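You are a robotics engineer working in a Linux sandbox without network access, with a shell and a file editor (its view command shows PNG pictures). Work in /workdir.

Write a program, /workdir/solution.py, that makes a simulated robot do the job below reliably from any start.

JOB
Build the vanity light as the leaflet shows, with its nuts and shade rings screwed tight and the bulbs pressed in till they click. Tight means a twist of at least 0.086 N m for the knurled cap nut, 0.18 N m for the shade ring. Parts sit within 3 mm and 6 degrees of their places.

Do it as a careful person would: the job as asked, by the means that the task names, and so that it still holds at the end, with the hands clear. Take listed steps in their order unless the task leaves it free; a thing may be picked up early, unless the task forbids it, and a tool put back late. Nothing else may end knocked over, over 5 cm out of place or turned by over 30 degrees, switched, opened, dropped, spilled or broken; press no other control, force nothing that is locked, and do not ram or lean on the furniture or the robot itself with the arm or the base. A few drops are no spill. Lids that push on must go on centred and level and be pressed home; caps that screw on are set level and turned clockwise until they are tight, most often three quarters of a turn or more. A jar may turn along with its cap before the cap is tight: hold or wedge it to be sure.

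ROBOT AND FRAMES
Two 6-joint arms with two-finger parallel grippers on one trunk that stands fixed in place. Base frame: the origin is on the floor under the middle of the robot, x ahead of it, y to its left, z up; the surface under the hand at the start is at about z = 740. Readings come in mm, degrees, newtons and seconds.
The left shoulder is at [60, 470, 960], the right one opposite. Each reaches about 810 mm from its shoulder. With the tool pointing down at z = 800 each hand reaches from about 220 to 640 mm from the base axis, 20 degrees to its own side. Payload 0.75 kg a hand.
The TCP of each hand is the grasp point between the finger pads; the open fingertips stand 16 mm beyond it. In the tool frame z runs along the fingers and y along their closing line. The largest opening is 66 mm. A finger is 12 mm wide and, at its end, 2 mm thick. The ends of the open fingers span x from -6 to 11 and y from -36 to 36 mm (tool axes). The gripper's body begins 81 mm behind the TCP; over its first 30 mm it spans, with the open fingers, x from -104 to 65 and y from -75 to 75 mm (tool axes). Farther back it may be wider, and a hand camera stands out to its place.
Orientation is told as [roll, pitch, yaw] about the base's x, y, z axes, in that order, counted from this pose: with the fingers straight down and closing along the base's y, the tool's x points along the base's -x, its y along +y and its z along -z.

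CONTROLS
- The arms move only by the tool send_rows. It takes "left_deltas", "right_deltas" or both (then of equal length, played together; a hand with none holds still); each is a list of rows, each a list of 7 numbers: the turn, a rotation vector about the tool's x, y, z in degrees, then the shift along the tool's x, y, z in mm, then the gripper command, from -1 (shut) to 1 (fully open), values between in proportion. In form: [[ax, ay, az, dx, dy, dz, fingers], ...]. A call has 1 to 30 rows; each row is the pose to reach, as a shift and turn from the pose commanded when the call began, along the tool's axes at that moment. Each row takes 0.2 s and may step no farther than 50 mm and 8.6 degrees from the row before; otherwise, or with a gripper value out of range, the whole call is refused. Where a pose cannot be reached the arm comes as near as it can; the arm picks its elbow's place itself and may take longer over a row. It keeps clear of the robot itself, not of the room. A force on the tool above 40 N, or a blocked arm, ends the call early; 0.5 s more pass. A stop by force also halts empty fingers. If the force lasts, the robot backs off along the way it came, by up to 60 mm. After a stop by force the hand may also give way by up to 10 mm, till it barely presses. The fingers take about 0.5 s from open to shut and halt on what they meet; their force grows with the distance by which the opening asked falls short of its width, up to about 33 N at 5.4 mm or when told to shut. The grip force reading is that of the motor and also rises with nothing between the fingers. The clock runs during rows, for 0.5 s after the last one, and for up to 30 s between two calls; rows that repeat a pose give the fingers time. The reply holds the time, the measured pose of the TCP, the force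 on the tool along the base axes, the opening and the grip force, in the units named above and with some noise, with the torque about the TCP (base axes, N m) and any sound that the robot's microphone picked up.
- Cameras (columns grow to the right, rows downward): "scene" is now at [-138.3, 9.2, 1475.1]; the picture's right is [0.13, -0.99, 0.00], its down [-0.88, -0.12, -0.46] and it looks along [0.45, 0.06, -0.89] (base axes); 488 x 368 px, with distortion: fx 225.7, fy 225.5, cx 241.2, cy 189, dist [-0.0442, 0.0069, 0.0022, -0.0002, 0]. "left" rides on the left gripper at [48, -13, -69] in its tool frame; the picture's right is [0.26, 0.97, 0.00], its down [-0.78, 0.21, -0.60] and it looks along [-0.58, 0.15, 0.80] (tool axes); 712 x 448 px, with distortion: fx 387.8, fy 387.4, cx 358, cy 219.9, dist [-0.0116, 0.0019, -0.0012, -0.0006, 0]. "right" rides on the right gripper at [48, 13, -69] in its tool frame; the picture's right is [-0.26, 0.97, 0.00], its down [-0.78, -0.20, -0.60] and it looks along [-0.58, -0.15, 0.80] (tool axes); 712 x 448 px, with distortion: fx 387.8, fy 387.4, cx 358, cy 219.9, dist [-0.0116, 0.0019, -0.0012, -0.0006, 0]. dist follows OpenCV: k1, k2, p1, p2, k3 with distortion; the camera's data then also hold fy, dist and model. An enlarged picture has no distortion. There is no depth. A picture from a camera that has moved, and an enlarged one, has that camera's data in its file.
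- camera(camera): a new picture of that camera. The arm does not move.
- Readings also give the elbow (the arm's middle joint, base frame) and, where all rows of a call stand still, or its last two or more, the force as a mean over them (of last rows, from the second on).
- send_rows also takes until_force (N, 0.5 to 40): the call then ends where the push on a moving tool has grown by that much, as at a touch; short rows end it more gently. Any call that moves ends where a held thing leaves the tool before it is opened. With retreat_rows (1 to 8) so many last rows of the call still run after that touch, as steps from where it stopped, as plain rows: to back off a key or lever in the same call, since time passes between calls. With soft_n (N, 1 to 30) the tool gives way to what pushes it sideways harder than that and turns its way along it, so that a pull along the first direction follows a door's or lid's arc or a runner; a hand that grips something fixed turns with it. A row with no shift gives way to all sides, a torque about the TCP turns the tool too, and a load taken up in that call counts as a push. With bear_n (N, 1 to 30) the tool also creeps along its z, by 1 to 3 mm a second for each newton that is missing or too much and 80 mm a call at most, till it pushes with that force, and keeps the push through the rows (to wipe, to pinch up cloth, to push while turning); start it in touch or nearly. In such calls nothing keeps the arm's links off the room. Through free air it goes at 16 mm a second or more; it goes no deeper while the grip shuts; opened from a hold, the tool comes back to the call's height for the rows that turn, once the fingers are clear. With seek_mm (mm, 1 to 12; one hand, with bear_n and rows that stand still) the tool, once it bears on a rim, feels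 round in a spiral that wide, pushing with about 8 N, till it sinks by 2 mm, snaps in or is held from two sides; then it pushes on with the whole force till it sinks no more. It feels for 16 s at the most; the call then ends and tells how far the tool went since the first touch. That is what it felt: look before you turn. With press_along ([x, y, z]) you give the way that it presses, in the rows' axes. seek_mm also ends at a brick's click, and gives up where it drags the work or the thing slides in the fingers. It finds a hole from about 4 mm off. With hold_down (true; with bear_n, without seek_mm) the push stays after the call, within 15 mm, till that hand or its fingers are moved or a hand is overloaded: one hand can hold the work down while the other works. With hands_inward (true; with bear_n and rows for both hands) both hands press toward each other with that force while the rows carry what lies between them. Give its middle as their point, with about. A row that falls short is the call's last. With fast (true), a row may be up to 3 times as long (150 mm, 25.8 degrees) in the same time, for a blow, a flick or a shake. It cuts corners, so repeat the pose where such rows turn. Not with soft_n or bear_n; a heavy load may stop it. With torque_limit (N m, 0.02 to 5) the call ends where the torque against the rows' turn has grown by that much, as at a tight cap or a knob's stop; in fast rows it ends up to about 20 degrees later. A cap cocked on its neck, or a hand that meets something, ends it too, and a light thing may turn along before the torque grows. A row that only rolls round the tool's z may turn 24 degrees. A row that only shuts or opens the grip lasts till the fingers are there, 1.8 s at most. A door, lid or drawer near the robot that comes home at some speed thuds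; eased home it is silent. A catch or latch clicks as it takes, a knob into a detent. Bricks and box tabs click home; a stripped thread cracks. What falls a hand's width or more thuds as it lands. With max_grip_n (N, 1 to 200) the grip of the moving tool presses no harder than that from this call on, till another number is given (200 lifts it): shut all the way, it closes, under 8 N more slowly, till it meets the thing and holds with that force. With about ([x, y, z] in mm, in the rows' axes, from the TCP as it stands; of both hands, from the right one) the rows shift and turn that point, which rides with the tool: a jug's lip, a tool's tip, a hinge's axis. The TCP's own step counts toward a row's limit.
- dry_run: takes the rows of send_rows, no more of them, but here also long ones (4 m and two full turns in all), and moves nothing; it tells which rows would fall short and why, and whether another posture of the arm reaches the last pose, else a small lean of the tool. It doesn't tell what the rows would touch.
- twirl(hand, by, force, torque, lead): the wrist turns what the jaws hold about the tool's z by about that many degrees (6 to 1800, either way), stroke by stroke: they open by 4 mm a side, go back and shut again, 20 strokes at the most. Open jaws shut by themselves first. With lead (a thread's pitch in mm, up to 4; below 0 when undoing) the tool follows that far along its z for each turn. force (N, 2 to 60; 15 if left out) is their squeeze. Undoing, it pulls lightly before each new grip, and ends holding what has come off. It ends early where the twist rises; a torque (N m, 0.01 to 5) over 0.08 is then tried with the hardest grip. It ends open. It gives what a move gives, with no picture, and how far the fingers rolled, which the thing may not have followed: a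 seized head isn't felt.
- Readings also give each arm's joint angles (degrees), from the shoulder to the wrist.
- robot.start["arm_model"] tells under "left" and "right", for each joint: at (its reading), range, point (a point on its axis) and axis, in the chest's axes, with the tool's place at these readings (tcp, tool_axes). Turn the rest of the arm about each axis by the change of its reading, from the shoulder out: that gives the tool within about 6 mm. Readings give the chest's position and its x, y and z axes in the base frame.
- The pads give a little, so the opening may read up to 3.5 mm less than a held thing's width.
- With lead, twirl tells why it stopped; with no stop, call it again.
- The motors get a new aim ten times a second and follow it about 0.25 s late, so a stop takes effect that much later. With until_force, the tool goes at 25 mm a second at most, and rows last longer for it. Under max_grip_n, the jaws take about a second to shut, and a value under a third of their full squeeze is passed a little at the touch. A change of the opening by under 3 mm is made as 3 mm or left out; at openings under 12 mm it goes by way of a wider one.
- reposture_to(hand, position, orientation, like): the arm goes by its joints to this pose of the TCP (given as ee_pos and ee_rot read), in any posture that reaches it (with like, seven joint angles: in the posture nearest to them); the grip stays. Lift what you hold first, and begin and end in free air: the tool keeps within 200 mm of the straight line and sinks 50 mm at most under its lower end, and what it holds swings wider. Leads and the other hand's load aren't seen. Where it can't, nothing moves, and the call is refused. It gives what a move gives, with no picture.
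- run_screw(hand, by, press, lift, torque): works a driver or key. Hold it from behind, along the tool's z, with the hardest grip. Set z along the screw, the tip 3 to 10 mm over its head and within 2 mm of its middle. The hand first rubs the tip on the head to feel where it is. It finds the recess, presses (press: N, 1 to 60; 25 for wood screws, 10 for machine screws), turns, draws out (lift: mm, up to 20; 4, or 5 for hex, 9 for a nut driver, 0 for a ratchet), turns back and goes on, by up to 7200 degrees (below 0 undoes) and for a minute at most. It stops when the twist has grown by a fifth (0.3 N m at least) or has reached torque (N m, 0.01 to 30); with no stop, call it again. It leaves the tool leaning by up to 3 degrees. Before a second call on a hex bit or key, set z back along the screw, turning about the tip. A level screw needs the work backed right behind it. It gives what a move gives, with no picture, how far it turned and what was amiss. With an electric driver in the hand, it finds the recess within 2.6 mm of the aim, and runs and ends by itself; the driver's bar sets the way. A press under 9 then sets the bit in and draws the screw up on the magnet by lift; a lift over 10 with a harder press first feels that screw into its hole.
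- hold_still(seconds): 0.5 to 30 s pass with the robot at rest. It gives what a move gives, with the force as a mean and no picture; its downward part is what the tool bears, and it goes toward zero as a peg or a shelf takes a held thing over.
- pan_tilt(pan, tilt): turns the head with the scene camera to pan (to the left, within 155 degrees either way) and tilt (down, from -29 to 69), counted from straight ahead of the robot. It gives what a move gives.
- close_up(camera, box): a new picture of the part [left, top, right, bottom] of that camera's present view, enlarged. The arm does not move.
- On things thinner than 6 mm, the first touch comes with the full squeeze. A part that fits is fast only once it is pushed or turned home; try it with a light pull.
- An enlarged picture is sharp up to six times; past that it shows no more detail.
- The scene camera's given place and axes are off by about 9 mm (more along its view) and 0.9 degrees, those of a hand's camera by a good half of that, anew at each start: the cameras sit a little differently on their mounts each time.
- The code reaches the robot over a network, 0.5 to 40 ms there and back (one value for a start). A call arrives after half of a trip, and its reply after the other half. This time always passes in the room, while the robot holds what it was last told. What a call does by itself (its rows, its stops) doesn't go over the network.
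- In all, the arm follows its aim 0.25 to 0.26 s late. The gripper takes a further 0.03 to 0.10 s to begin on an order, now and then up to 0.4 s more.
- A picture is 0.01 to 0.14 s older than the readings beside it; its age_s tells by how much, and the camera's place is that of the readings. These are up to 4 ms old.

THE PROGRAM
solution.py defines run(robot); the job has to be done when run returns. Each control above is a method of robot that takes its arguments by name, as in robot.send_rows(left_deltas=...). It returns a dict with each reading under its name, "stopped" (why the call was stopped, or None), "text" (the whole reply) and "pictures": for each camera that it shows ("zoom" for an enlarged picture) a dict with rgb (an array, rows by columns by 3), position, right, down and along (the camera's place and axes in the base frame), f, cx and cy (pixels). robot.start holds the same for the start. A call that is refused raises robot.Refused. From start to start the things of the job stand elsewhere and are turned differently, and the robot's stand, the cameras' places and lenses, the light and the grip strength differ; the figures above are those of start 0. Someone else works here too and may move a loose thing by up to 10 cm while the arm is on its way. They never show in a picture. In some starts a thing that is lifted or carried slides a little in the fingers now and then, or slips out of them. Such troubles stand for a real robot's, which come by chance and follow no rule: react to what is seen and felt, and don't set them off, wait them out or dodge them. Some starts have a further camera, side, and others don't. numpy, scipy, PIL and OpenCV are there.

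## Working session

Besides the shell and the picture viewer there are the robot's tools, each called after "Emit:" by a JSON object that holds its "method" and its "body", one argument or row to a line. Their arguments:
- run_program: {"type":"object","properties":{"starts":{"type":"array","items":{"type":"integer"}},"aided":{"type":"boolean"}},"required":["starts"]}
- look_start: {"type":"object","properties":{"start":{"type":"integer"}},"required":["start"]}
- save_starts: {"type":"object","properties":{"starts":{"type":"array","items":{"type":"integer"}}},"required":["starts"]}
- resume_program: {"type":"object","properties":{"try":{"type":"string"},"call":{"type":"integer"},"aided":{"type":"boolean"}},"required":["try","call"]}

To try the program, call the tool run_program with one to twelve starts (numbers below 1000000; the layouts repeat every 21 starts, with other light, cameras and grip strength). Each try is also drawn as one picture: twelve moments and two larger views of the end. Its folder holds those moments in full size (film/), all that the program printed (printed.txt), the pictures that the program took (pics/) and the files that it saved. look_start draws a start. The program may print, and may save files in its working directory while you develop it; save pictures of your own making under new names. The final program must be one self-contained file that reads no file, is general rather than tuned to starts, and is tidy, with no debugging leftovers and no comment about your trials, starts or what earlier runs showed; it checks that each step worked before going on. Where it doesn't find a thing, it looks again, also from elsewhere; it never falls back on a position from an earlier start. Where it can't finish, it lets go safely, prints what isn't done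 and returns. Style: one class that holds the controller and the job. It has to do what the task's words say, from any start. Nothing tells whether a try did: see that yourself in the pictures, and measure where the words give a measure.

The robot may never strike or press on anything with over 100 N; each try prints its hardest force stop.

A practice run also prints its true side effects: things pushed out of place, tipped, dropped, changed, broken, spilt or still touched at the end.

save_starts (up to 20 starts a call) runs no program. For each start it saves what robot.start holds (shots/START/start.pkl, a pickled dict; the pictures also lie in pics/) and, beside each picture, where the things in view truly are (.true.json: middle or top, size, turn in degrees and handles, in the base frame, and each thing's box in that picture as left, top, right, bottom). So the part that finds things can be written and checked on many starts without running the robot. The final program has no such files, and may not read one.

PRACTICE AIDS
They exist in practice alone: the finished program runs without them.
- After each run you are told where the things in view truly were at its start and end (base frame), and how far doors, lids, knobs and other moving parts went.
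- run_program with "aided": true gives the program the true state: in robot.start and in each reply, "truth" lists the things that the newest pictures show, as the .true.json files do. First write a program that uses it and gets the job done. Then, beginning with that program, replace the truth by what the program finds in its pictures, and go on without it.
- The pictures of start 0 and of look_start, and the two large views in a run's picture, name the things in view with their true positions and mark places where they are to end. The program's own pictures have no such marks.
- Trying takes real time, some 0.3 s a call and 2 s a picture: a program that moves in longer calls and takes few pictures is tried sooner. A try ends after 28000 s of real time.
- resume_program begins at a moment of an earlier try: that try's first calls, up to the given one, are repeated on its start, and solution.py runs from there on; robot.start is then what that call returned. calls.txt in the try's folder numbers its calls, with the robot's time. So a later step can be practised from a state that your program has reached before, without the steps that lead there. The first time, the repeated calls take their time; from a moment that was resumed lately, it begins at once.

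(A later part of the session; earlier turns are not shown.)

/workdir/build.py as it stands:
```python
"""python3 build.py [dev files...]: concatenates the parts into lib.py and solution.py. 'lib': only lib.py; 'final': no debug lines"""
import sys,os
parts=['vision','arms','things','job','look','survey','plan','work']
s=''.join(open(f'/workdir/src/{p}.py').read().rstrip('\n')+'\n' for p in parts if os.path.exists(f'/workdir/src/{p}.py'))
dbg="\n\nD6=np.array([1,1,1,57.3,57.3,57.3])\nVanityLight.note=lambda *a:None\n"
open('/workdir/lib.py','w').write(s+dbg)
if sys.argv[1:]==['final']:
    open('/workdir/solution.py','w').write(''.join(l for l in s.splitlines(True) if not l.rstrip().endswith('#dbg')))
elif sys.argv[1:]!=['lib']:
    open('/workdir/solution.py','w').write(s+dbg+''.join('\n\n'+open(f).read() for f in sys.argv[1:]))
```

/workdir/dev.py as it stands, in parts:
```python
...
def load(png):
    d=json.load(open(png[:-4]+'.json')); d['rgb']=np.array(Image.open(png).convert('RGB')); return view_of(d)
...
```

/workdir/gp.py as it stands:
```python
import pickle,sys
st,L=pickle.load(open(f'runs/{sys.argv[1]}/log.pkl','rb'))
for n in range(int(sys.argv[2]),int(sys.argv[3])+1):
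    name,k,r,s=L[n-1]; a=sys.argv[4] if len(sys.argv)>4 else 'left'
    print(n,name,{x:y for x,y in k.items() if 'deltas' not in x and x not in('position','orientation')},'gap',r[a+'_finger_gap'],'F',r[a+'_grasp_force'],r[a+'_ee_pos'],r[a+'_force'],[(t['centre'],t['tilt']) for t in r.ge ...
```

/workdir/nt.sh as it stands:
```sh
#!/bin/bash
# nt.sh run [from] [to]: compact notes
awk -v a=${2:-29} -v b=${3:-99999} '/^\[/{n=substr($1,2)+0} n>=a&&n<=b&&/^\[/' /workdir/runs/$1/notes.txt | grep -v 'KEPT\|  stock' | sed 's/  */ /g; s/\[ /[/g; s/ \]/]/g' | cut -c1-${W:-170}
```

```bash
cd /workdir && python3 build.py lib && grep -n HITCH runs/027_*/notes.txt | cut -c1-150; W=150 ./nt.sh 027_start111 228 262 | grep -v 'TRUE\|seat'
```

```text
runs/027_start105/notes.txt:61:[62 68.6] HITCH the hand did not get to its place
runs/027_start105/notes.txt:78:[75 87.4] HITCH the nut did not go onto its post
runs/027_start105/notes.txt:92:[86 103.3] HITCH the nut did not go onto its post
runs/027_start105/notes.txt:105:[96 118.5] HITCH the nut did not go onto its post
runs/027_start105/notes.txt:118:[106 133.7] HITCH the nut did not go onto its post
runs/027_start105/notes.txt:148:[131 163.6] HITCH the nut did not go onto its post
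runs/027_start105/notes.txt:285:[281 409.7] HITCH the cup is not where it was
runs/027_start105/notes.txt:381:[369 514.0] HITCH the gasket is not seen on its seat
runs/027_start105/notes.txt:397:[381 527.1] HITCH the gasket slipped out of the fingers
runs/027_start105/notes.txt:530:[422 581.5] HITCH a gasket was not found
runs/027_start105/notes.txt:575:[467 631.7] HITCH the gasket was not felt on its seat
runs/027_start105/notes.txt:643:[515 686.9] HITCH the gasket lies otherwise in the fingers
runs/027_start109/notes.txt:113:[125 201.2] HITCH a move was cut short: stopped in row 3 (right hand): the force on the tool passed its limit at 40 N 
runs/027_start109/notes.txt:120:[130 207.7] HITCH a move was cut short: stopped in row 3 (right hand): the force on the tool passed its limit at 40 N 
runs/027_start109/notes.txt:548:[560 832.6] HITCH a move was cut short: stopped in row 17 (left hand): the force on the tool passed its limit at 40 N 
runs/027_start109/notes.txt:580:[588 868.7] HITCH a move was cut short: stopped in row 17 (left hand): the force on the tool passed its limit at 40 N 
runs/027_start109/notes.txt:614:[616 903.4] HITCH a move was cut short: stopped in row 11 (left hand): the force on the tool passed its limit at 40 N 
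runs/027_start111/notes.txt:220:[240 364.8] HITCH the fingers missed the cup
runs/027_start111/notes.txt:227:[243 370.4] HITCH the cup is not where it was
runs/027_start111/notes.txt:354:[356 497.4] HITCH the gasket lies otherwise in the fingers
runs/027_start112/notes.txt:113:[121 179.8] HITCH the nut is not tight yet
runs/027_start112/notes.txt:281:[292 419.8] HITCH the gasket slipped out of the fingers
runs/027_start113/notes.txt:56:[55 66.5] HITCH the fingers missed the nut
runs/027_start113/notes.txt:84:[83 113.7] HITCH the fingers missed the nut on its post
runs/027_start113/notes.txt:95:[92 122.7] HITCH the fingers missed the nut on its post
runs/027_start113/notes.txt:188:[166 238.2] HITCH the nut is not where it was
runs/027_start114/notes.txt:335:[339 477.9] HITCH the gasket lies otherwise in the fingers
runs/027_start114/notes.txt:339:[341 479.7] HITCH the gasket lies otherwise in the fingers
runs/027_start114/notes.txt:343:[343 481.5] HITCH the gasket lies otherwise in the fingers
runs/027_start114/notes.txt:358:[355 492.9] HITCH the gasket is not seen on its seat
runs/027_start114/notes.txt:388:[381 520.9] HITCH the gasket lies otherwise in the fingers
runs/027_start114/notes.txt:464:[451 604.5] HITCH the shade lies otherwise in the fingers
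runs/027_start115/notes.txt:100:[109 168.3] HITCH the nut is not where it was
runs/027_start115/notes.txt:200:[211 321.7] HITCH the cup slipped out of the fingers
runs/027_start115/notes.txt:411:[406 541.6] HITCH the shade lies otherwise in the fingers
runs/027_start115/notes.txt:482:[476 644.9] HITCH the ring slipped out of the fingers
runs/027_start115/notes.txt:583:[577 820.1] HITCH the bulb did not go onto its post
runs/027_start124/notes.txt:488:[500 712.1] HITCH the ring is out of reach
[228 350.0] settle [0.37 -0.3 2.19 0.22 -0.13 -0.21]
[229 351.0] lower to 74.0: 73.8 [-0.33 0.88] [2.1, -0.5, 2.9]
[230 351.9] lower to 64.0: 62.9 [-0.82 0.35] [3.2, -1.0, 2.2]
[231 353.1] lower to 37.0: 38.9 [0.08 -0.17] [-1.0, 0.2, 8.6]
[233 355.4] PICK cup right cost 8.8 grip 2 [463.44 -92.61 748.63] lean 10 d 515 q456 [0. 47. 5.] to [374.08 -2.62]
[236 359.8] fixture hidden
[236 359.8] part 0.87 0.87 n216 [0.43 2.4 0.62] axis [-0.01 -0.02 1.] z 749.2
[237 361.2] settle [-0.29 0.43 -0.65 -0.09 -0.16 -0.03]
[238 362.3] gap 0.0 high 1.4
[240 364.8] HITCH the fingers missed the cup
[240 364.8] PICK cup left cost 11.4 grip 8 [463.87 -90.21 749.25] lean 35 d 572 q456 [4. 33. -14.] to 140.0
[243 370.4] fixture hidden
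[243 370.4] part 0.12 0.12 n217 [-22.95 -6.67 -8.95] axis [0.01 -0.04 1.] z 740.3
[243 370.4] FORGET cup [463.87 -90.21 749.25]
[243 370.4] HITCH the cup is not where it was
[243 370.4] SEARCH cup [463.78 -90.36 758.] 0
[246 375.5] fixture hidden
[246 375.5] PICK cup left cost 3.7 grip 6 [382.66 -78.66 750.35] lean 27 d 541 q456 [-2. 35. -4.] to 140.0
[249 380.9] fixture hidden
[249 380.9] part 0.83 0.83 n240 [-1.26 -3.68 -0.21] axis [-0. 0. 1.] z 750.1
[250 382.3] settle [2.07 2.14 -0.03 0.14 -0.17 0.11]
[251 383.0] settle [0.99 1.56 0.09 0.19 -0.24 0.06]
[252 384.5] gap 51.5 high -0.5
[253 385.8] DELIVER cup cost 2.4 140.0 lean 28 d 516 q456 [17. 81. -146.]
[255 389.3] load 0.78 n289 [1.38 0.09 -0.74 0.21 0.33 -0.11] at [8.14 0.1 22.8] gap 51.5
[255 389.3] calib 0.74 n143 chi 1 [-0.24 -0.6 0.08 -0.07 -0.18 0.03] fixture [-0.11 -0.24 0.02]
[256 390.6] settle [0.22 0.58 0.4 0.47 -0.04 -0.01]
[257 391.5] lower to 74.0: 72.2 [-0.93 140.54] [-1.9, 1.1, 1.5]
[258 392.4] lower to 64.0: 63.4 [-0.55 139.69] [3.5, -1.0, 2.7]
[259 393.6] lower to 37.0: 38.7 [-0.66 139.49] [2.6, -1.5, 6.5]
[261 395.9] PICK gasket left cost 18.6 grip 2 [621.91 402.92 756.52] lean 9 d 537 q456 [-4. 53. 2.] to [375.45 104.33]
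```

```bash
cd /workdir && W=150 ./nt.sh 027_start115 104 120 | grep -v 'TRUE\|seat'; echo; W=150 ./nt.sh 027_start115 564 590 | grep -v 'TRUE\|seat'; echo; W=150 ./nt.sh 027_start124 496 508 | grep -v 'TRUE\|seat'; echo;  W=150 ./nt.sh 027_start112 104 132 | grep -v 'TRUE\|seat'
```

```text
[104 163.2] PICK nut right cost 9.9 grip 0 [434. -310.67 739.66] lean 0 d 410 q456 [1. 43. -5.] to [320.47 -70.82]
[106 166.5] UNSURE [0.15 1.3 -0.19 0.29 -0. 0.03]
[109 168.3] fixture hidden
[109 168.3] part 0.15 0.15 n81 [-25.37 -1.26 8.68] axis [0.67 0.74 -0.] z 748.3
[109 168.3] FORGET nut [434. -310.67 739.66]
[109 168.3] HITCH the nut is not where it was
[109 168.3] SEARCH nut [434.03 -310.61 749.66] 0
[114 170.2] fixture hidden
[114 170.2] PICK nut right cost 9.9 grip 0 [488.13 -339.74 739.61] lean 0 d 450 q456 [1. 48. -1.] to [320.47 -70.82]
[116 174.6] fixture hidden
[116 174.6] part 0.62 0.63 n49 [-1.19 -0.22 0.11] axis [-0. 0. 1.] z 739.7
[117 175.9] settle [2.44 -0.46 0.64 0.07 -0.29 0.13]
[118 176.7] settle [0.46 0. 1.14 0.07 0.34 -0.19]
[119 177.6] gap 16.5 high -1.5
[120 179.0] DELIVER nut cost 9.8 [320.47 -70.82] lean 1 d 478 q456 [1. 53. -1.]

[564 787.1] grip 43.8 [2.48 -1.92 69.16] twist 0.443 turned 1094
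[566 789.4] PICK bulb left cost 6.3 grip 5 [362.58 578.3 757.2] lean 35 d 461 q456 [11. 82. 48.] to 140.0
[568 792.0] fixture hidden
[568 792.0] part 0.83 0.88 n112 [-0.45 -1.57 1.9] axis [0.76 -0.61 0.25] z 759.1
[569 793.7] settle [-1.24 -0.4 0.24 0.04 0.05 -0.11]
[570 795.1] gap 43.3 high -0.7
[571 796.5] DELIVER bulb cost 4.4 140.0 lean 44 d 503 q456 [-22. 104. 149.]
[573 799.5] load 0.80 n195 [0.89 -0.08 0.01 0.11 0.03 -0.08] at [40.26 -0.06 44.91] gap 43.3
[573 799.5] calib 0.53 n519 chi 6 [4.42 2.81 1.76 -0.03 -0.08 -0.7] fixture [1.96 2.89 -0.59]
[574 801.3] settle [0.56 -0.02 3.31 -0.4 -0.42 0.01]
[575 802.2] lower to 74.0: 80.0 [-0.9 139.66] [6.2, 2.0, 18.1]
[576 819.0] > send_rows the left tool went since the first touch: [-0.1, -0.9, -0.8]
[576 819.0] sought 79.3 [-1.2 138.48]
[577 820.1] UNSURE [-0.13 -0.1 0.17 -0.58 0.11 0.21]
[577 820.1] HITCH the bulb did not go onto its post
[577 820.1] DELIVER bulb cost 4.5 140.0 lean 44 d 493 q456 [-26. 100. 144.]
[578 821.7] UNSURE [0.14 -0.16 0.58 -0.9 -0.15 0.22]
[581 823.6] load 0.82 n191 [2.6 -0.02 -3.57 0.02 4.88 -0.01] at [42.86 -0.08 41.34] gap 43.3
[581 823.6] calib 0.53 n520 chi 14 [-2.78 -1.91 1.61 0.38 -0.07 0.29] fixture [-1.17 -1.84 0.32]
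[582 825.0] settle [-1.26 -1.97 0.17 -0.51 0.06 0.06]
[583 825.8] settle [1.34 -0.7 -0.23 -0.08 -0.65 0.29]
[584 826.5] settle [1.02 -0.34 0.87 -0.1 -0.53 0.21]
[585 827.6] lower to 74.0: 72.6 [-0.19 138.91] [0.5, -1.0, 2.2]
[586 828.6] lower to 70.0: 69.2 [0.04 139.64] [2.0, -1.2, 2.5]
[590 833.0] calib 0.58 n279 chi 1 [-0.52 -0.53 -0.26 0.02 -0.07 0.17] fixture [-0.03 -0.29 0.08]
[590 833.0] POST bulb 140.0 left lean 0 d 417 q456 [-1. 66. -0.]

[497 710.3] UNSURE [0.23 0.41 0.71 0.74 -0.94 -0.43]
[500 712.1] fixture hidden
[500 712.1] part 0.83 0.83 n178 [-4.17 -0.33 2.69] axis [0.32 0. 0.95] z 749.9
[500 712.1] HITCH the ring is out of reach
[500 712.1] PICK ring right cost 25.1 grip 26 [621.59 -13.87 749.94] lean 46 d 574 q456 [-4. 19. 15.] to [325.7 1.44]
[502 713.4] fixture hidden
[502 713.4] part 0.82 0.82 n169 [0.2 -0.29 0.24] axis [0.32 0. 0.95] z 750.2
[503 714.9] settle [1.98 -0.28 0.69 -0.02 -0.17 -0.07]
[504 716.4] gap 43.5 high -0.5
[505 717.7] DELIVER ring cost 11.2 [325.7 1.44] lean 37 d 473 q456 [51. 41. -100.]
[507 720.4] load 0.92 n130 [-0.25 0.11 2.11 0.02 -0.83 -0.05] at [13.02 0.06 23.19] gap 43.5
[507 720.4] fixture hidden
[508 721.9] put down [1.25 0.56 0.52 0.16 -0.18 -0.18]

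[104 166.4] UNSURE [-0.01 0.31 1.36 -0.17 -0.49 0.43]
[107 168.2] calib 0.75 n315 chi 16 [1. 1.95 0.72 -0.03 1.09 -0.13] fixture [1.33 2.29 -0.02]
[107 168.2] POST nut -70.0 right lean 1 d 592 q456 [1. 80. -25.]
[108 169.4] settle [2.09 2.82 4.61 0.63 -0.59 0.09]
[109 170.2] settle [-0.34 -0.17 1.67 -0.23 0.06 0.08]
[110 171.3] grip 15.8 [0.71 4.96 42.54] twist 0.024 turned 2151
[111 172.0] grip 15.8 [1.14 4.8 42.54] twist 0.046 turned 2151
[112 172.7] grip 15.8 [1.89 4.83 42.37] twist 0.047 turned 2151
[113 173.4] grip 15.8 [2.23 4.59 42.37] twist 0.017 turned 2151
[114 174.1] grip 15.8 [2.61 4.28 42.36] twist 0.018 turned 2151
[115 174.8] grip 15.8 [3.09 3.95 42.45] twist 0.009 turned 2151
[116 175.7] grip 15.8 [3.6 3.71 42.35] twist 0.062 turned 2151
[117 176.4] grip 15.8 [3.87 3.33 42.46] twist 0.049 turned 2151
[118 177.1] grip 15.8 [4.22 2.67 42.07] twist -0.021 turned 2151
[119 177.8] grip 15.8 [4.58 2.33 42.08] twist 0.034 turned 2151
[121 179.8] HITCH the nut is not tight yet
[123 182.6] calib 0.76 n252 chi 1 [-0.72 -1.73 0.32 0.02 -0.07 0.] fixture [-0.65 -1.53 0.01]
[123 182.6] POST nut -70.0 right lean 1 d 588 q456 [1. 79. -160.]
[124 183.8] settle [0.05 0.88 3.56 0.34 -0.13 -0.07]
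[125 184.5] settle [0.02 0.81 5.97 0.21 -0.1 -0.08]
[126 185.2] settle [0.24 0.99 1.86 0.12 -0.14 0.12]
[127 186.7] grip 16.9 [-3.45 -1.79 42.46] twist -0.020 turned 2151
[128 197.8] STOPPED send_rows stopped in row 29 (right hand): the held thing left the tool; the commanded pose is now the measured one
[128 197.8] grip 0.0 [-6.45 6.89 48.1] twist -0.060 turned 2442
[130 200.0] UNSURE [0.1 1.58 -0.07 -0.19 0.48 0.08]
[131 202.1] UNSURE [0.13 1.4 -0.32 0.08 0.61 -0.18]
```

```bash
cd /workdir && W=160 ./nt.sh 027_start113 44 110 | grep -v 'seat'; echo; W=160 ./nt.sh 027_start105 52 150 | grep -v 'seat'
```

```text
[45 54.5] PICK nut right cost 7.3 grip 7 [391.58 -264.66 748.87] lean 35 d 516 q456 [1. 89. 1.] to -70.0
[48 58.5] fixture hidden
[48 58.5] part 0.74 0.74 n50 [-8.24 -7.85 -1.8] axis [-0. 0. 1.] z 747.1
[49 60.2] UNSURE [-0.08 2.22 0.75 -0.14 -0.37 0.53]
[49 60.2] settle [-9.31 -6.58 -17.5 -1.7 2.07 -0.41]
[50 61.0] UNSURE [-0.01 0.59 0.29 -0.08 -0.78 0.28]
[50 61.0] settle [3.13 1.47 -5.11 0.56 -1.36 -0.22]
[51 61.7] UNSURE [-0.02 0.38 0.13 -0.03 -1.12 0.6]
[51 61.7] settle [2.67 1.37 -4.74 0.27 -1.18 -0.5]
[52 62.5] UNSURE [0.02 0.45 -0.14 -0.09 -0.93 0.8]
[52 62.5] settle [2.52 1.32 -4.57 -0.03 -1.01 -0.58]
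[53 63.4] gap 0.0 high 4.3
[55 66.5] UNSURE [0.08 -0.05 0.03 0.27 0.02 -0.28]
[55 66.5] HITCH the fingers missed the nut
[55 66.5] PICK nut right cost 8.0 grip 7 [464.9 -182.21 748.83] lean 35 d 500 q456 [39. 64. 59.] to -70.0
[56 68.2] UNSURE [-0.14 -0.19 -0.02 0.28 0.08 0.36]
[59 69.9] fixture hidden
[59 69.9] part 0.75 0.75 n50 [-8.03 -10.17 -1.69] axis [-0. -0.01 1.] z 747.1
[60 71.5] settle [-1.09 0.88 1.47 0.25 0.18 0.14]
[61 72.4] gap 17.0 high -2.5
[62 73.8] DELIVER nut cost 5.6 -70.0 lean 35 d 558 q456 [18. 35. 149.]
[64 75.9] load 0.89 n57 [0.6 0.18 2.49 -1.28 -2.39 -0.95] at [2.69 0.18 20.89] gap 17.0
[64 75.9] calib 0.76 n215 chi 4 [-3.3 -8.21 -1.16 -0.65 -1.99 0.2] fixture [-5.09 -5.17 -0.8]
[65 77.5] settle [1.26 -0.96 0.07 0.19 -0.15 -0.08]
[66 78.2] settle [-0.05 1.18 3.48 1.11 0.82 -0.76]
[67 79.0] settle [0.13 0.78 3.39 0.83 0.98 -0.9]
[68 79.9] settle [-0.63 0.04 3.22 0.3 0.48 0.23]
[69 80.8] lower to 42.0: 49.5 [0.55 -68.14] [1.2, 2.2, 6.7]
[70 97.5] > send_rows the right tool went since the first touch: [4.2, 9.7, -6.0]
[70 97.5] sought 43.9 [3.73 -57.62]
[72 99.8] UNSURE [-0.27 0.01 -0.16 0.3 -0.27 -0.03]
[73 102.4] UNSURE [-0.66 -0.17 0.39 0.55 -0.75 -0.86]
[77 106.7] calib 0.81 n145 chi 1 [-0.09 -1.33 0.28 -0.09 0.03 0.08] fixture [0.04 -0.49 0.02]
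[77 106.7] POST nut -70.0 left lean 0 d 544 q456 [-5. 68. -160.]
[78 108.0] settle [1.37 1.41 -1.17 0.05 -0.15 -0.01]
[79 108.7] settle [0.87 0.48 0.15 -0.17 0.07 0.2]
[80 109.5] settle [0.91 0.24 0.36 -0.22 -0.07 0.19]
[81 111.2] grip 0.0 [-0.52 0.54 49.74] twist 0.020 turned 0
[83 113.7] HITCH the fingers missed the nut on its post
[85 114.6] calib 0.81 n147 chi 0 [-0.12 0.06 0.17 -0.02 -0.04 0.1] fixture [-0.2 0.02 0.08]
[85 114.6] POST nut -70.0 left lean 0 d 544 q456 [-5. 68. -160.]
[86 115.9] settle [0.76 1.29 -0.79 0.19 -0.01 0.21]
[87 116.7] settle [-0.5 -1.09 0.84 -0.3 0.31 0.3]
[88 117.4] settle [1.19 -0.53 2.64 -0.17 -0.19 0.21]
[89 118.1] settle [-0.15 0.22 2.86 0.11 0.17 0.14]
[90 120.2] grip 4.2 [-0.46 1.18 45.36] twist -0.050 turned 0
[92 122.7] FORGET nut [439.44 83.9 792.]
[92 122.7] TRUE [446.0, 100.0, 796.0] tilt 87 est-true [-6.6 -16.1 6.]
[92 122.7] HITCH the fingers missed the nut on its post
[92 122.7] SEARCH nut [439.44 83.9 802.] 0
[97 125.3] calib 0.79 n347 chi 1 [1.17 0.97 0.49 -0.07 0.31 -0.04] fixture [0.66 0.8 -0.07]
[97 125.3] TRUE [446.0, 100.0, 796.0] tilt 87 est-true [-6.5 -15.4 -0.8]
[97 125.3] TRUE [446.0, 100.0, 796.0] tilt 87 est-true [-7.3 -15.5 2.6]
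[97 125.3] TRUE [446.0, 100.0, 796.0] tilt 87 est-true [-6. -15.3 1.]
[97 125.3] TRUE [446.0, 100.0, 796.0] tilt 87 est-true [-6. -15.3 1.]
[97 125.3] TRUE [446.0, 100.0, 796.0] tilt 87 est-true [-5.5 125.6 10.6]
[97 125.3] TRUE [446.0, 100.0, 796.0] tilt 87 est-true [-6.8 124.7 1.]
[97 125.3] TRUE [446.0, 100.0, 796.0] tilt 87 est-true [-5.6 118.6 -3.8]
[97 125.3] TRUE [446.0, 100.0, 796.0] tilt 87 est-true [-6.8 124.7 1.]
[97 125.3] SEARCH nut [439.44 83.9 802.] 0.7
[102 127.5] calib 0.75 n341 chi 0 [0.22 -0.35 0.29 0.1 0.12 0.07] fixture [0.03 -0.15 0.03]
[102 127.5] TRUE [446.0, 100.0, 796.0] tilt 87 est-true [-5.1 -15. 13.]
[102 127.5] TRUE [446.0, 100.0, 796.0] tilt 87 est-true [-9.5 -20.2 -2.6]
[102 127.5] TRUE [446.0, 100.0, 796.0] tilt 87 est-true [-5.9 -15.5 1.]
[102 127.5] TRUE [446.0, 100.0, 796.0] tilt 87 est-true [-5.9 -15.5 1.]
[102 127.5] TRUE [446.0, 100.0, 796.0] tilt 87 est-true [-5.7 125.1 10.3]
[102 127.5] TRUE [446.0, 100.0, 796.0] tilt 87 est-true [-6.8 124.5 1.]
[102 127.5] TRUE [446.0, 100.0, 796.0] tilt 87 est-true [-2.6 120.1 4.3]
[102 127.5] TRUE [446.0, 100.0, 796.0] tilt 87 est-true [-6.8 124.5 1.]
[102 127.5] SEARCH nut [439.44 83.9 802.] -0.7
[107 130.3] calib 0.78 n304 chi 1 [0.52 0.07 0.36 -0.08 0.19 -0.03] fixture [0.12 0.03 -0.02]
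[107 130.3] PICK nut right cost 6.4 grip 7 [391.13 -249.31 748.61] lean 35 d 523 q456 [1. 90. 0.] to -70.0
[110 135.3] fixture hidden
[110 135.3] part 0.81 0.81 n53 [-1.67 0.66 0.55] axis [-0. 0. 1.] z 749.2

[52 58.3] settle [1.53 -2.69 0.17 -0.19 0.03 -0.26]
[53 59.0] settle [1.63 -2.59 0.17 -0.19 0.03 -0.26]
[54 59.7] settle [1.63 -2.49 0.17 -0.19 0.03 -0.26]
[55 60.6] gap 15.6 high -0.4
[56 62.0] DELIVER nut cost 5.0 -70.0 lean 35 d 559 q456 [9. 34. -13.]
[58 65.1] load 0.81 n46 [-2.18 0.14 0.86 -0.15 1.2 0.11] at [3.67 0.16 20.46] gap 15.6
[58 65.1] calib 0.40 n227 chi 29 [-1. -25.92 -5.95 1.21 -3.23 0.21] fixture [-9.98 -20.53 -1.11]
[59 66.5] settle [-2.04 -3.02 -7.95 -0.51 0.73 -0.21]
[60 67.2] settle [-1.76 -3.29 -7.81 -0.51 0.28 -0.21]
[61 67.9] settle [-1.39 -2.79 -7.47 -0. 0.38 -0.65]
[62 68.6] settle [-1.33 -2.2 -7.27 0.43 0.79 -0.8]
[62 68.6] HITCH the hand did not get to its place
[62 68.6] DELIVER nut cost 3.4 -70.0 lean 36 d 540 q456 [-30. 34. 49.]
[63 69.9] UNSURE [0.13 -0.06 0.08 -1.24 -0.39 1.11]
[66 71.6] load 0.85 n46 [-0.3 -0.21 1.18 0.19 0.66 -0.14] at [3.37 -0.06 21.64] gap 16.0
[66 71.6] fixture not seen 0.30 n403
[68 73.7] calib 0.56 n301 chi 10 [1.07 3.66 0.53 0.62 0.17 0.21] fixture [-1.48 3.42 0.56]
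[68 73.7] DELIVER nut cost 3.7 -70.0 lean 37 d 538 q456 [-31. 32. 50.]
[70 75.4] load 0.82 n48 [0.23 -0.06 0.17 -0.28 0.24 0.21] at [3.6 -0.12 21.8] gap 16.0
[70 75.4] fixture not seen 0.34 n299
[71 76.6] settle [0.59 1.56 2.26 -0.06 -0.13 0.23]
[72 77.4] settle [-0.37 0.24 3.03 -0. 0.38 -0.22]
[73 78.3] lower to 42.0: 46.0 [0.28 -68.28] [-5.7, -10.8, 5.9]
[74 86.2] > send_rows the right tool went since the first touch: [-4.6, 8.4, -0.1]
[74 86.2] sought 45.9 [-4.05 -59.81]
[75 87.4] UNSURE [0.55 0.11 -0.62 -0.97 -0.13 0.96]
[75 87.4] HITCH the nut did not go onto its post
[75 87.4] DELIVER nut cost 3.8 -70.0 lean 37 d 538 q456 [-32. 32. 51.]
[76 88.3] UNSURE [0.13 -0.12 -0.17 -0.82 -0.4 0.67]
[79 90.1] load 0.82 n48 [0.03 0.09 -0.17 0.07 -0.03 -0.05] at [3.63 -0.03 21.64] gap 16.0
[79 90.1] fixture not seen 0.28 n406
[80 91.3] settle [0.52 1.17 1.46 0.29 -0.23 0.48]
[81 92.0] settle [0.73 0.77 2.17 0.17 -0.19 0.31]
[82 92.7] settle [-0.18 1.02 2.84 0.28 0.25 0.15]
[83 93.4] settle [0.05 0.04 3.16 0.05 0.32 -0.19]
[84 94.3] lower to 42.0: 45.9 [0.38 -69.01] [-4.6, -5.3, 6.1]
[85 102.2] > send_rows the right tool went since the first touch: [-4.9, 8.3, -0.1]
[85 102.2] sought 46.3 [-4.31 -60.77]
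[86 103.3] UNSURE [0.1 -0.15 -0.27 -1.02 -0.17 0.8]
[86 103.3] HITCH the nut did not go onto its post
[86 103.3] DELIVER nut cost 3.8 -70.0 lean 37 d 538 q456 [-32. 32. 51.]
[87 104.2] UNSURE [0.14 -0.11 -0.31 -0.64 -0.31 0.51]
[90 106.0] load 0.82 n48 [0.05 -0.03 0.1 0.06 0.7 -0.02] at [3.68 -0.06 21.74] gap 16.0
[90 106.0] fixture not seen 0.25 n363
[91 107.2] settle [1.12 0.98 2.79 0.17 -0.41 0.08]
[92 107.9] settle [0.86 0.8 4.87 0.19 -0.28 -0.06]
[93 108.6] settle [-0.03 0.05 -1.97 -0.22 0.07 0.02]
[94 109.7] lower to 42.0: 45.9 [0.61 -69.75] [-5.3, -9.7, 5.9]
[95 117.4] > send_rows the right tool went since the first touch: [-4.5, 8.4, 0.0]
[95 117.4] sought 46.1 [-3.66 -60.69]
[96 118.5] UNSURE [0.32 -0.19 -0.35 -0.72 -0.61 0.72]
[96 118.5] HITCH the nut did not go onto its post
[96 118.5] DELIVER nut cost 4.0 -70.0 lean 38 d 536 q456 [-33. 32. 52.]
[97 119.4] UNSURE [0.33 0.22 -1.07 -0.26 0.4 0.07]
[100 121.2] load 0.84 n48 [-0.06 -0.06 -0.06 0.02 -0.48 -0.01] at [3.61 -0.12 21.68] gap 16.0
[100 121.2] fixture not seen 0.25 n184
[101 122.4] settle [-1.33 1.94 1.86 0.1 -0.25 0.6]
[102 123.1] settle [-0.13 1.25 3.19 -0.46 -0.87 0.66]
[103 123.8] settle [0.54 0.37 3.83 -0.85 -0.99 0.64]
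[104 124.7] lower to 42.0: 45.9 [0.91 -69.72] [-4.8, -9.6, 5.6]
[105 132.6] > send_rows the right tool went since the first touch: [-4.7, 8.3, -0.1]
[105 132.6] sought 46.2 [-3.34 -60.9]
[106 133.7] UNSURE [0.57 -0.42 0.21 -1.17 -0.67 0.91]
[106 133.7] HITCH the nut did not go onto its post
[106 133.7] DELIVER nut cost 0.0 [323.98 -270.] lean 38 d 198 q456 [-162. 28. 172.]
[107 136.3] UNSURE [0.15 1.21 -0.03 -4.75 1.56 3.42]
[110 138.1] load 0.83 n45 [-0.32 0.02 0.36 0.1 -0.27 -0.08] at [3.29 -0.1 22.04] gap 15.6
[110 138.1] fixture hidden
[111 139.4] put down [4.98 3.55 9.43 1.01 -1.17 0.04]
[113 142.9] PICK nut right cost 5.4 grip 7 [328.96 -266.45 749.] lean 35 d 460 q456 [1. 77. -5.] to -70.0
[115 145.4] fixture hidden
[115 145.4] part 0.48 0.63 n36 [-23.25 -23.35 10.01] axis [0.57 0.82 0.01] z 759.0
[115 145.4] PICK nut right cost 8.3 grip 12 [305.71 -289.8 759.01] lean 42 d 447 q456 [-6. 80. -12.] to -70.0
[117 146.6] fixture hidden
[117 146.6] part 0.47 0.47 n65 [3.29 -1.91 -2.44] axis [0.41 0.91 0.01] z 756.6
[117 146.6] PICK nut right cost 9.1 grip 11 [308.99 -291.72 756.57] lean 43 d 449 q456 [-6. 82. 153.] to -70.0
[119 149.4] fixture hidden
[119 149.4] part 0.81 0.81 n68 [6.02 11.89 0.86] axis [-0. 0. 1.] z 757.4
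[119 149.4] PICK nut right cost 5.4 grip 7 [315.01 -279.83 757.43] lean 35 d 440 q456 [0. 75. -5.] to -70.0
[121 152.0] fixture hidden
[121 152.0] part 0.77 0.78 n53 [-1.52 -0.01 2.5] axis [0.01 0.01 1.] z 759.9
[122 153.5] settle [-1. 0.62 1.55 0.07 -0.08 -0.05]
[123 154.4] gap 16.7 high -2.3
[124 155.8] DELIVER nut cost 3.8 -70.0 lean 35 d 543 q456 [-25. 35. -135.]
[126 158.8] load 0.84 n53 [-2.84 0.04 0.22 -0.49 -0.47 -0.34] at [-1.69 0.05 18.24] gap 16.7
[126 158.8] calib 0.52 n325 chi 91 [7.67 13.06 8.64 -0.8 -0.81 -1.34] fixture [9.28 11.99 -1.71]
[127 160.2] settle [0.91 3.96 0.69 0.26 -0.21 -0.03]
[128 160.9] settle [-0.93 -1.2 -1.99 -0.94 0.36 -0.28]
[129 161.6] settle [0.63 0.05 -0.9 -0.86 -0.27 0.36]
[130 162.5] lower to 42.0: 52.5 [1.57 -67.21] [-4.9, -6.4, 7.4]
[131 163.6] HITCH the nut did not go onto its post
[131 163.6] DELIVER nut cost 5.4 -70.0 lean 36 d 551 q456 [20. 31. 148.]
[133 168.4] load 0.82 n56 [-0.18 0.17 0.42 -0.46 0.29 -0.33] at [-1.87 0.21 18.66] gap 16.7
[133 168.4] calib 0.64 n215 chi 40 [-6.03 5.62 3.27 0.34 1.38 1.88] fixture [-10.36 2.29 2.39]
[134 170.0] settle [0.65 2.18 2.88 0.23 -0.06 -0.07]
[135 170.7] settle [0.85 1.25 3.16 -0.07 -0.3 0.28]
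[136 171.4] settle [0.92 0.74 3.67 -0.12 -0.45 0.37]
[137 172.1] settle [1. -0.4 3.42 -0.36 -0.21 0.37]
[138 173.0] lower to 42.0: 43.9 [0.43 -69.56] [-6.8, -7.8, 3.9]
[143 180.8] calib 0.61 n158 chi 10 [5.14 -6.67 -0.88 -0.19 -0.26 -0.45] fixture [5.75 -3.62 -0.31]
[143 180.8] POST nut -70.0 left lean 0 d 544 q456 [-4. 68. -160.]
[144 182.0] settle [0.84 -0.74 2.09 -0.24 -0.17 -0.17]
[145 182.8] settle [0.7 -1.66 3.99 -0.29 -0.31 -0.25]
[146 183.5] settle [-1.44 1.31 4.38 0.36 0.23 -0.51]
[147 184.2] settle [-0.08 0.18 4.26 0.09 -0.12 -0.53]
[148 185.7] grip 16.7 [-0.96 1.29 43.85] twist 0.020 turned 0
[149 189.2] grip 16.0 [-8.03 -0.46 43.36] twist 0.069 turned 295
```

```bash
cd /workdir && cat > tq.py <<'E'
"""tq.py run name a b : truth of things with that name per call when changed"""
import sys,pickle,numpy as np
run,name,a,b=sys.argv[1],sys.argv[2],int(sys.argv[3]),int(sys.argv[4])
start,log=pickle.load(open(f'/workdir/runs/{run}/log.pkl','rb'))
last=None
for i,(n,k,r,st) in enumerate(log,1):
    if a<=i<=b and r.get('truth'):
        L=[(t['name'][-6:],[round(v) for v in t['centre']],t['tilt']) for t in r['truth'] if name in t['name']]
        if L and L!=last: print(i,n,L); last=L
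E
python3 tq.py 027_start113 nut 0 170; python3 gp.py 027_start113 46 56 right | cut -c1-170
```

```text
1 reposture_to [('ap nut', [456, -191, 759], 0), ('ap nut', [382, -272, 759], 0)]
49 send_rows [('ap nut', [456, -191, 759], 0), ('ap nut', [390, -250, 760], 12)]
50 send_rows [('ap nut', [456, -191, 759], 0), ('ap nut', [392, -249, 759], 1)]
51 send_rows [('ap nut', [456, -191, 759], 0), ('ap nut', [392, -249, 759], 0)]
53 send_rows [('ap nut', [456, -191, 759], 0), ('ap nut', [394, -250, 759], 1)]
54 send_rows [('ap nut', [456, -191, 759], 0), ('ap nut', [391, -252, 759], 0)]
61 send_rows [('ap nut', [456, -190, 759], 1), ('ap nut', [391, -252, 759], 0)]
62 send_rows [('ap nut', [454, -191, 782], 0), ('ap nut', [391, -252, 759], 0)]
63 send_rows [('ap nut', [478, 58, 836], 2), ('ap nut', [391, -252, 759], 0)]
65 send_rows [('ap nut', [441, 80, 812], 1), ('ap nut', [391, -252, 759], 0)]
66 send_rows [('ap nut', [442, 78, 809], 1), ('ap nut', [391, -252, 759], 0)]
67 send_rows [('ap nut', [442, 79, 809], 1), ('ap nut', [391, -252, 759], 0)]
68 send_rows [('ap nut', [443, 79, 809], 1), ('ap nut', [391, -252, 759], 0)]
69 send_rows [('ap nut', [443, 81, 809], 2), ('ap nut', [391, -252, 759], 0)]
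70 send_rows [('ap nut', [446, 92, 804], 28), ('ap nut', [391, -252, 759], 0)]
71 send_rows [('ap nut', [447, 99, 796], 87), ('ap nut', [391, -252, 759], 0)]
81 send_rows [('ap nut', [446, 99, 796], 87), ('ap nut', [391, -252, 759], 0)]
91 send_rows [('ap nut', [446, 100, 796], 87), ('ap nut', [391, -252, 759], 0)]
112 send_rows [('ap nut', [446, 100, 796], 87), ('ap nut', [390, -250, 759], 0)]
113 send_rows [('ap nut', [446, 100, 796], 87), ('ap nut', [388, -252, 779], 1)]
114 send_rows [('ap nut', [446, 100, 796], 87), ('ap nut', [473, 48, 836], 1)]
116 send_rows [('ap nut', [446, 100, 796], 87), ('ap nut', [442, 78, 810], 1)]
117 send_rows [('ap nut', [446, 100, 796], 87), ('ap nut', [441, 78, 808], 1)]
118 send_rows [('ap nut', [446, 100, 796], 87), ('ap nut', [443, 79, 810], 1)]
119 send_rows [('ap nut', [446, 100, 796], 87), ('ap nut', [443, 80, 804], 1)]
120 send_rows [('ap nut', [446, 100, 796], 87), ('ap nut', [443, 80, 801], 0)]
128 send_rows [('ap nut', [459, 102, 796], 90), ('ap nut', [443, 80, 801], 0)]
129 send_rows [('ap nut', [462, 110, 796], 87), ('ap nut', [443, 80, 801], 0)]
131 send_rows [('ap nut', [461, 110, 796], 87), ('ap nut', [441, 80, 800], 0)]
134 send_rows [('ap nut', [461, 110, 796], 87), ('ap nut', [441, 80, 799], 0)]
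136 send_rows [('ap nut', [461, 110, 796], 87), ('ap nut', [442, 80, 799], 0)]
137 send_rows [('ap nut', [460, 110, 796], 87), ('ap nut', [440, 80, 799], 0)]
140 send_rows [('ap nut', [460, 110, 796], 87), ('ap nut', [440, 80, 798], 0)]
143 send_rows [('ap nut', [460, 110, 796], 87), ('ap nut', [440, 80, 797], 0)]
149 send_rows [('ap nut', [460, 110, 796], 87), ('ap nut', [440, 80, 796], 0)]
46 send_rows {'fast': True} gap 65.9 F 0.1 [349.3, -469.7, 982.0] [3.3, 0.0, 0.6] []
47 send_rows {'fast': True} gap 32.0 F 0.0 [429.1, -238.8, 813.6] [-10.4, -6.6, 0.7] []Traceback (most recent call last):
  File "/workdir/gp.py", line 5, in <module>
    print(n,name,{x:y for x,y in k.items() if 'deltas' not in x and x not in('position','orientation')},'gap',r[a+'_finger_gap'],'F',r[a+'_grasp_force'],r[a+'_ee_pos'],r[a+'_force'],[(t['centre'],t['tilt']) for t in r.get('truth') or [] if 'gasket' in t['name'] and t['centre'][2]>775][:1])
                                                                                                              ~^^^^^^^^^^^^^^^^^
KeyError: 'right_finger_gap'
```

```bash
cd /workdir && ls runs/027_start113/pics | sed -n 25,40p; ls runs/027_start113/film; python3 - <<'E'
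import pickle
start,log=pickle.load(open('/workdir/runs/027_start113/log.pkl','rb'))
for i in (47,49,50,53,55):
    r=log[i-1][2]
    print(i,r.get('right_ee_pos'),r.get('right_ee_rot'),r.get('right_force'),[(t['name'][-5:],[round(v) for v in t['centre']],t['tilt']) for t in r.get('truth') or [] if t['centre'][1]<-150])
E
```

```text
015_left.json
015_left.png
016_zoom.json
016_zoom.png
017_zoom.json
017_zoom.png
018_zoom.json
018_zoom.png
019_right.json
019_right.png
020_zoom.json
020_zoom.png
021_zoom.json
021_zoom.png
022_zoom.json
022_zoom.png
00_0s.png
01_45s.png
02_79s.png
03_115s.png
04_164s.png
05_207s.png
06_354s.png
07_443s.png
08_604s.png
09_745s.png
10_970s.png
11_1039s.png
47 [429.1, -238.8, 813.6] [0.2, 34.3, 30.8] [-10.4, -6.6, 0.7] [('t cup', [323, -367, 749], 0), ('t cup', [315, -255, 758], 0), ('shade', [612, -242, 766], 0), ('p nut', [456, -191, 759], 0), ('p nut', [382, -272, 759], 0)]
49 [400.9, -259.1, 781.8] [0.6, 31.8, 31.7] [10.2, 6.9, 15.8] [('t cup', [323, -367, 749], 0), ('t cup', [315, -255, 758], 0), ('shade', [612, -242, 766], 0), ('p nut', [456, -191, 759], 0), ('p nut', [390, -250, 760], 12)]
50 [389.2, -266.8, 768.5] [0.4, 35.9, 31.4] [1.0, 2.1, 13.3] [('t cup', [323, -367, 749], 0), ('t cup', [315, -255, 758], 0), ('shade', [612, -242, 766], 0), ('p nut', [456, -191, 759], 0), ('p nut', [392, -249, 759], 1)]
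53 [384.0, -257.3, 768.0] [1.5, 35.1, 32.4] [-0.7, 7.8, 19.1] [('t cup', [323, -367, 749], 0), ('t cup', [315, -255, 758], 0), ('shade', [612, -242, 766], 0), ('p nut', [456, -191, 759], 0), ('p nut', [394, -250, 759], 1)]
55 [415.6, -242.3, 819.5] [1.1, 35.3, 31.9] [-9.0, -6.3, 2.3] [('t cup', [323, -367, 749], 0), ('t cup', [315, -255, 758], 0), ('shade', [612, -242, 766], 0), ('p nut', [456, -191, 759], 0), ('p nut', [391, -252, 759], 0)]
```

```bash
cd /workdir && for r in 019 024 025 027; do for d in runs/${r}_*; do awk -v d=$d '/DELIVER/{k=$4} /lower to|sought/{ if(k=="nut") {printf "%s %s\n", substr(d,6), $0} }' $d/notes.txt; done; done | sed 's/  */ /g' | awk '{if($4=="sought"){print prev; print $0} else n++; prev=$0} END{print n,"lowerings"}' | cut -c1-130; echo; for r in 024 025 027; do for d in runs/${r}_*; do awk -v d=$d '/DELIVER/{k=$4} /sought/{ if(k!="nut") {printf "%s %s %s\n", substr(d,6), k, $0} }' $d/notes.txt; done; done | sed 's/  */ /g' | cut -c1-100
```

```text
019_start22 [73 85.3] lower to 42.0: 48.1 [ 1.91 68.98] [-1.0, 0.7, 9.9]
019_start22 [74 93.2] sought 42.0 [ 1.06 69.6 ]
019_start24 [145 215.0] lower to 42.0: 49.2 [ 1.49 68.84] [-2.9, 1.8, 8.9]
019_start24 [146 223.9] sought 43.9 [ 0.34 69.68]
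019_start32 [59 66.4] lower to 42.0: 47.2 [ 3.85 69.84] [-1.5, 0.6, 10.0]
019_start32 [60 81.0] sought 42.1 [ 1.3 69.93]
024_start63 [62 74.8] lower to 42.0: 47.2 [ 1.15 -69.68] [-10.5, -13.0, 5.6]
024_start63 [63 79.8] sought 41.7 [ 0.51 -69.77]
024_start63 [144 208.8] lower to 42.0: 47.2 [ 1.05 69.09] [0.6, -1.6, 13.3]
024_start63 [145 215.2] sought 39.7 [-1.01 70.91]
024_start66 [146 219.9] lower to 42.0: 47.5 [ 1.54 69.06] [-5.8, 3.8, 8.3]
024_start66 [147 229.8] sought 41.8 [ 0.57 69.08]
024_start69 [82 100.8] lower to 42.0: 48.0 [ 0.9 -70.4] [0.8, -0.1, 9.9]
024_start69 [83 103.5] sought 42.8 [ -0.98 -70.02]
024_start71 [58 70.1] lower to 42.0: 46.7 [ 0.05 -68.87] [-5.8, -8.3, 5.8]
024_start71 [59 83.2] sought 45.1 [ 0.12 -67.09]
024_start74 [61 77.5] lower to 42.0: 46.2 [ 2.88 69.93] [-1.4, 0.5, 12.0]
024_start74 [62 94.2] sought 40.7 [ 0.35 70.07]
024_start82 [68 84.7] lower to 42.0: 48.5 [ 0.64 -70.74] [-8.3, 7.2, 8.1]
024_start82 [69 95.1] sought 41.7 [ 0.71 -71.28]
025_start85 [79 92.4] lower to 42.0: 50.0 [ 1.37 69.26] [-11.2, 7.4, 12.1]
025_start85 [80 98.1] sought 44.3 [-0.48 70.25]
025_start85 [96 116.9] lower to 42.0: 48.1 [ 0.51 -69.39] [-5.9, -8.3, 9.1]
025_start85 [97 123.1] sought 46.5 [ -0.35 -70.14]
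025_start85 [107 132.5] lower to 42.0: 46.9 [ 1.64 -68.44] [-8.7, -8.5, 4.0]
025_start85 [108 147.4] sought 39.8 [ 1.2 -66.4]
025_start88 [90 108.0] lower to 42.0: 49.1 [ 1.23 -72.39] [-1.7, -0.6, 6.5]
025_start88 [91 115.7] sought 42.2 [ 1.61 -68.79]
025_start91 [87 99.9] lower to 42.0: 48.0 [ 0.61 -69.12] [-3.7, -3.9, 9.8]
025_start91 [88 102.6] sought 42.7 [ -0.58 -70.02]
027_start105 [73 78.3] lower to 42.0: 46.0 [ 0.28 -68.28] [-5.7, -10.8, 5.9]
027_start105 [74 86.2] sought 45.9 [ -4.05 -59.81]
027_start105 [84 94.3] lower to 42.0: 45.9 [ 0.38 -69.01] [-4.6, -5.3, 6.1]
027_start105 [85 102.2] sought 46.3 [ -4.31 -60.77]
027_start105 [94 109.7] lower to 42.0: 45.9 [ 0.61 -69.75] [-5.3, -9.7, 5.9]
027_start105 [95 117.4] sought 46.1 [ -3.66 -60.69]
027_start105 [104 124.7] lower to 42.0: 45.9 [ 0.91 -69.72] [-4.8, -9.6, 5.6]
027_start105 [105 132.6] sought 46.2 [ -3.34 -60.9 ]
027_start105 [220 302.5] lower to 42.0: 47.4 [ 0.58 69.32] [-14.1, 6.9, 9.4]
027_start105 [221 305.1] sought 42.3 [-0.1 69.82]
027_start112 [67 79.6] lower to 42.0: 49.9 [ 1.12 -68.18] [-8.3, -10.9, 9.4]
027_start112 [68 88.9] sought 43.7 [ 1.9 -67.33]
027_start113 [69 80.8] lower to 42.0: 49.5 [ 0.55 -68.14] [1.2, 2.2, 6.7]
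027_start113 [70 97.5] sought 43.9 [ 3.73 -57.62]
027_start124 [68 82.3] lower to 42.0: 47.8 [ 1.02 -70.87] [-0.5, 0.1, 10.6]
027_start124 [69 84.7] sought 41.1 [ 0.68 -70.57]
64 lowerings

024_start69 shade [481 634.5] sought 65.4 [ -1.46 -140.32]
024_start71 ring [533 752.9] sought 72.4 [ 3.49 -141.66]
024_start74 bar [46 62.3] sought 34.8 [ 2.08 -1.2 ]
024_start82 shade [427 568.1] sought 59.7 [ 1.84 133.87]
024_start82 ring [548 755.6] sought 72.2 [ -0.39 139.96]
025_start84 bar [43 54.0] sought 16.5 [-0.31 -0.69]
025_start84 bulb [531 715.7] sought 79.6 [ 3.21 140.86]
025_start85 bulb [477 670.6] sought 71.6 [ 1.3 134.82]
027_start109 ring [523 768.0] sought 72.3 [ 0.31 -140.58]
027_start109 bulb [601 886.2] sought 69.9 [ -0.36 140.19]
027_start111 shade [439 596.5] sought 59.3 [ 1.66 135.89]
027_start113 ring [620 886.2] sought 72.8 [ -0.62 140.42]
027_start113 bulb [711 1024.2] sought 70.3 [-1.22 -1.02]
027_start114 shade [459 620.7] sought 64.2 [ -1.16 -140.83]
027_start114 ring [566 789.6] sought 75.1 [ -0.59 -138.68]
027_start115 bulb [576 819.0] sought 79.3 [ -1.2 138.48]
```

```bash
cd /workdir && W=130 ./nt.sh 027_start112 66 104 | grep -v 'TRUE\|seat\|settle'; echo ...;  W=130 ./nt.sh 027_start112 128 150 | grep -v 'TRUE\|seat\|settle'; python3 tq.py 027_start112 nut 60 150 | cut -c1-100 | awk 'NR%3==1'
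```

```text
[67 79.6] lower to 42.0: 49.9 [1.12 -68.18] [-8.3, -10.9, 9.4]
[68 88.9] STOPPED send_rows stopped in row 3 (right hand): it sank and bears again, or is held from two sides; the commanded pose 
[68 88.9] > send_rows the right tool went since the first touch: [0.6, 0.7, -6.3]
[68 88.9] sought 43.7 [1.9 -67.33]
[70 91.1] UNSURE [0.22 1.41 0.11 -0.04 0.49 0.06]
[71 93.4] UNSURE [0.11 1.28 -0.32 -0.18 0.63 -0.26]
[74 95.2] calib 0.77 n248 chi 15 [3.18 5.34 1.89 -0.28 0.43 0.09] fixture [2.92 3.95 0.19]
[74 95.2] POST nut -70.0 right lean 1 d 589 q456 [1. 80. -160.]
[79 100.2] grip 17.3 [-2.3 -0.97 47.93] twist -0.020 turned 0
[80 104.5] grip 16.6 [0.92 -1.69 49.47] twist 0.051 turned 294
[82 109.9] grip 17.3 [-2.47 -1.29 47.34] twist 0.018 turned 294
[83 113.5] grip 16.6 [0.72 -0.92 49.56] twist -0.003 turned 589
[85 118.6] grip 17.3 [-1.06 -0.3 48.93] twist -0.039 turned 589
[86 122.1] grip 17.3 [0.73 -0.82 48.75] twist 0.011 turned 882
[88 127.3] grip 16.9 [-1.84 -0.83 48.14] twist -0.041 turned 882
[89 130.4] grip 16.6 [0.81 -1.42 48.85] twist -0.010 turned 1176
[91 135.7] grip 17.3 [-0.34 0.02 46.73] twist 0.009 turned 1176
[92 138.8] grip 17.3 [0.72 -0.58 47.44] twist 0.011 turned 1469
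[94 143.6] grip 16.6 [0.09 0.3 47.82] twist 0.012 turned 1469
[95 146.7] grip 16.6 [1.14 -0.24 47.24] twist 0.009 turned 1763
[97 151.7] grip 17.3 [-0.4 0.11 48.32] twist -0.021 turned 1763
[98 154.8] grip 16.6 [0.71 -0.25 46.93] twist 0.001 turned 2057
[100 159.9] grip 17.3 [1.26 1.04 47.71] twist 0.011 turned 2057
[101 163.3] STOPPED send_rows stopped in row 10 (right hand): the held thing left the tool; the commanded pose is now the measured
[101 163.3] grip 0.0 [9.25 -6.03 48.11] twist -0.004 turned 2151
[103 165.5] UNSURE [-0.08 0.8 0.98 0.2 -0.19 -0.07]
[104 166.4] UNSURE [-0.01 0.31 1.36 -0.17 -0.49 0.43]
...
[128 197.8] STOPPED send_rows stopped in row 29 (right hand): the held thing left the tool; the commanded pose is now the measured
[128 197.8] grip 0.0 [-6.45 6.89 48.1] twist -0.060 turned 2442
[130 200.0] UNSURE [0.1 1.58 -0.07 -0.19 0.48 0.08]
[131 202.1] UNSURE [0.13 1.4 -0.32 0.08 0.61 -0.18]
[134 203.9] calib 0.79 n256 chi 6 [-0.57 -1.3 0.49 -0.13 0.58 -0.29] fixture [-0.07 -1.08 -0.22]
[134 203.9] POST nut -70.0 right lean 1 d 593 q456 [2. 82. -25.]
[139 208.6] grip 16.9 [0.13 3.94 41.81] twist 0.010 turned 2442
[140 209.3] grip 16.9 [0.46 3.83 41.81] twist 0.190 turned 2442
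[141 210.0] grip 16.9 [0.81 3.62 41.72] twist 0.160 turned 2442
[142 210.7] grip 16.6 [1.13 3.07 41.61] twist 0.089 turned 2442
[143 211.4] grip 16.6 [0.86 2.47 41.51] twist 0.029 turned 2442
[144 212.2] grip 15.8 [1.2 2.28 41.51] twist 0.011 turned 2442
[145 212.9] grip 15.8 [1.6 2.28 41.41] twist 0.160 turned 2442
[146 213.6] grip 15.8 [1.8 1.91 41.51] twist 0.218 turned 2442
[148 215.6] PICK nut right cost 9.2 grip 1 [257.68 -340.91 739.79] lean 11 d 276 q456 [1. 36. -5.] to [329.48 5.41]
[150 218.1] fixture hidden
[150 218.1] part 0.67 0.68 n49 [8.9 1.21 2.46] axis [-0.01 0.05 1.] z 742.2
60 send_rows [('ap nut', [410, -305, 780], 0), ('ap nut', [261, -344, 750], 0)]
64 send_rows [('ap nut', [438, -26, 808], 1), ('ap nut', [261, -344, 750], 0)]
67 send_rows [('ap nut', [441, -24, 808], 2), ('ap nut', [261, -344, 750], 0)]
80 send_rows [('ap nut', [443, -21, 801], 0), ('ap nut', [261, -344, 750], 0)]
92 send_rows [('ap nut', [443, -21, 798], 0), ('ap nut', [261, -344, 750], 0)]
139 send_rows [('ap nut', [441, -24, 796], 0), ('ap nut', [261, -344, 750], 0)]
```

```bash
cd /workdir && for r in 024 025 027; do for d in runs/${r}_*; do awk -v d=$d '/POST/{k=$4} /DELIVER|PICK/{k="x"} /held thing left/{ if(k=="nut"||k=="ring") {getline; printf "%s %s %s\n", substr(d,6), k, $0} }' $d/notes.txt; done; done | sed 's/  */ /g' | cut -c1-100; grep -c "POST nut" runs/02[457]_*/notes.txt | tr '\n' ' ' | sed 's/runs\///g; s/\/notes.txt//g'
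```

```text
024_start66 nut [105 175.1] grip 0.0 [ 2.8 -1.33 59.86] twist -0.020 turned 2212
024_start66 ring [431 609.2] grip 28.4 [ 7.49 -4.11 84.98] twist 0.038 turned 882
024_start71 ring [557 797.1] grip 13.0 [ 0.49 0.38 85.03] twist -0.003 turned 969
027_start112 nut [101 163.3] grip 0.0 [ 9.25 -6.03 48.11] twist -0.004 turned 2151
027_start112 nut [128 197.8] grip 0.0 [-6.45 6.89 48.1 ] twist -0.060 turned 2442
027_start115 nut [89 147.7] grip 0.0 [ 4.44 2.28 47.81] twist -0.010 turned 2352
024_start63:5 024_start66:6 024_start67:10 024_start69:4 024_start71:6 024_start72:5 024_start74:6 024_start82:5 025_start84:0 025_start85:0 025_start88:0 025_start89:0 025_start91:0 025_start94:0 027_start105:6 027_start109:4 027_start111:4 027_start112:7 027_start113:6 027_start114:4 027_start115:6 027_start124:5 
```

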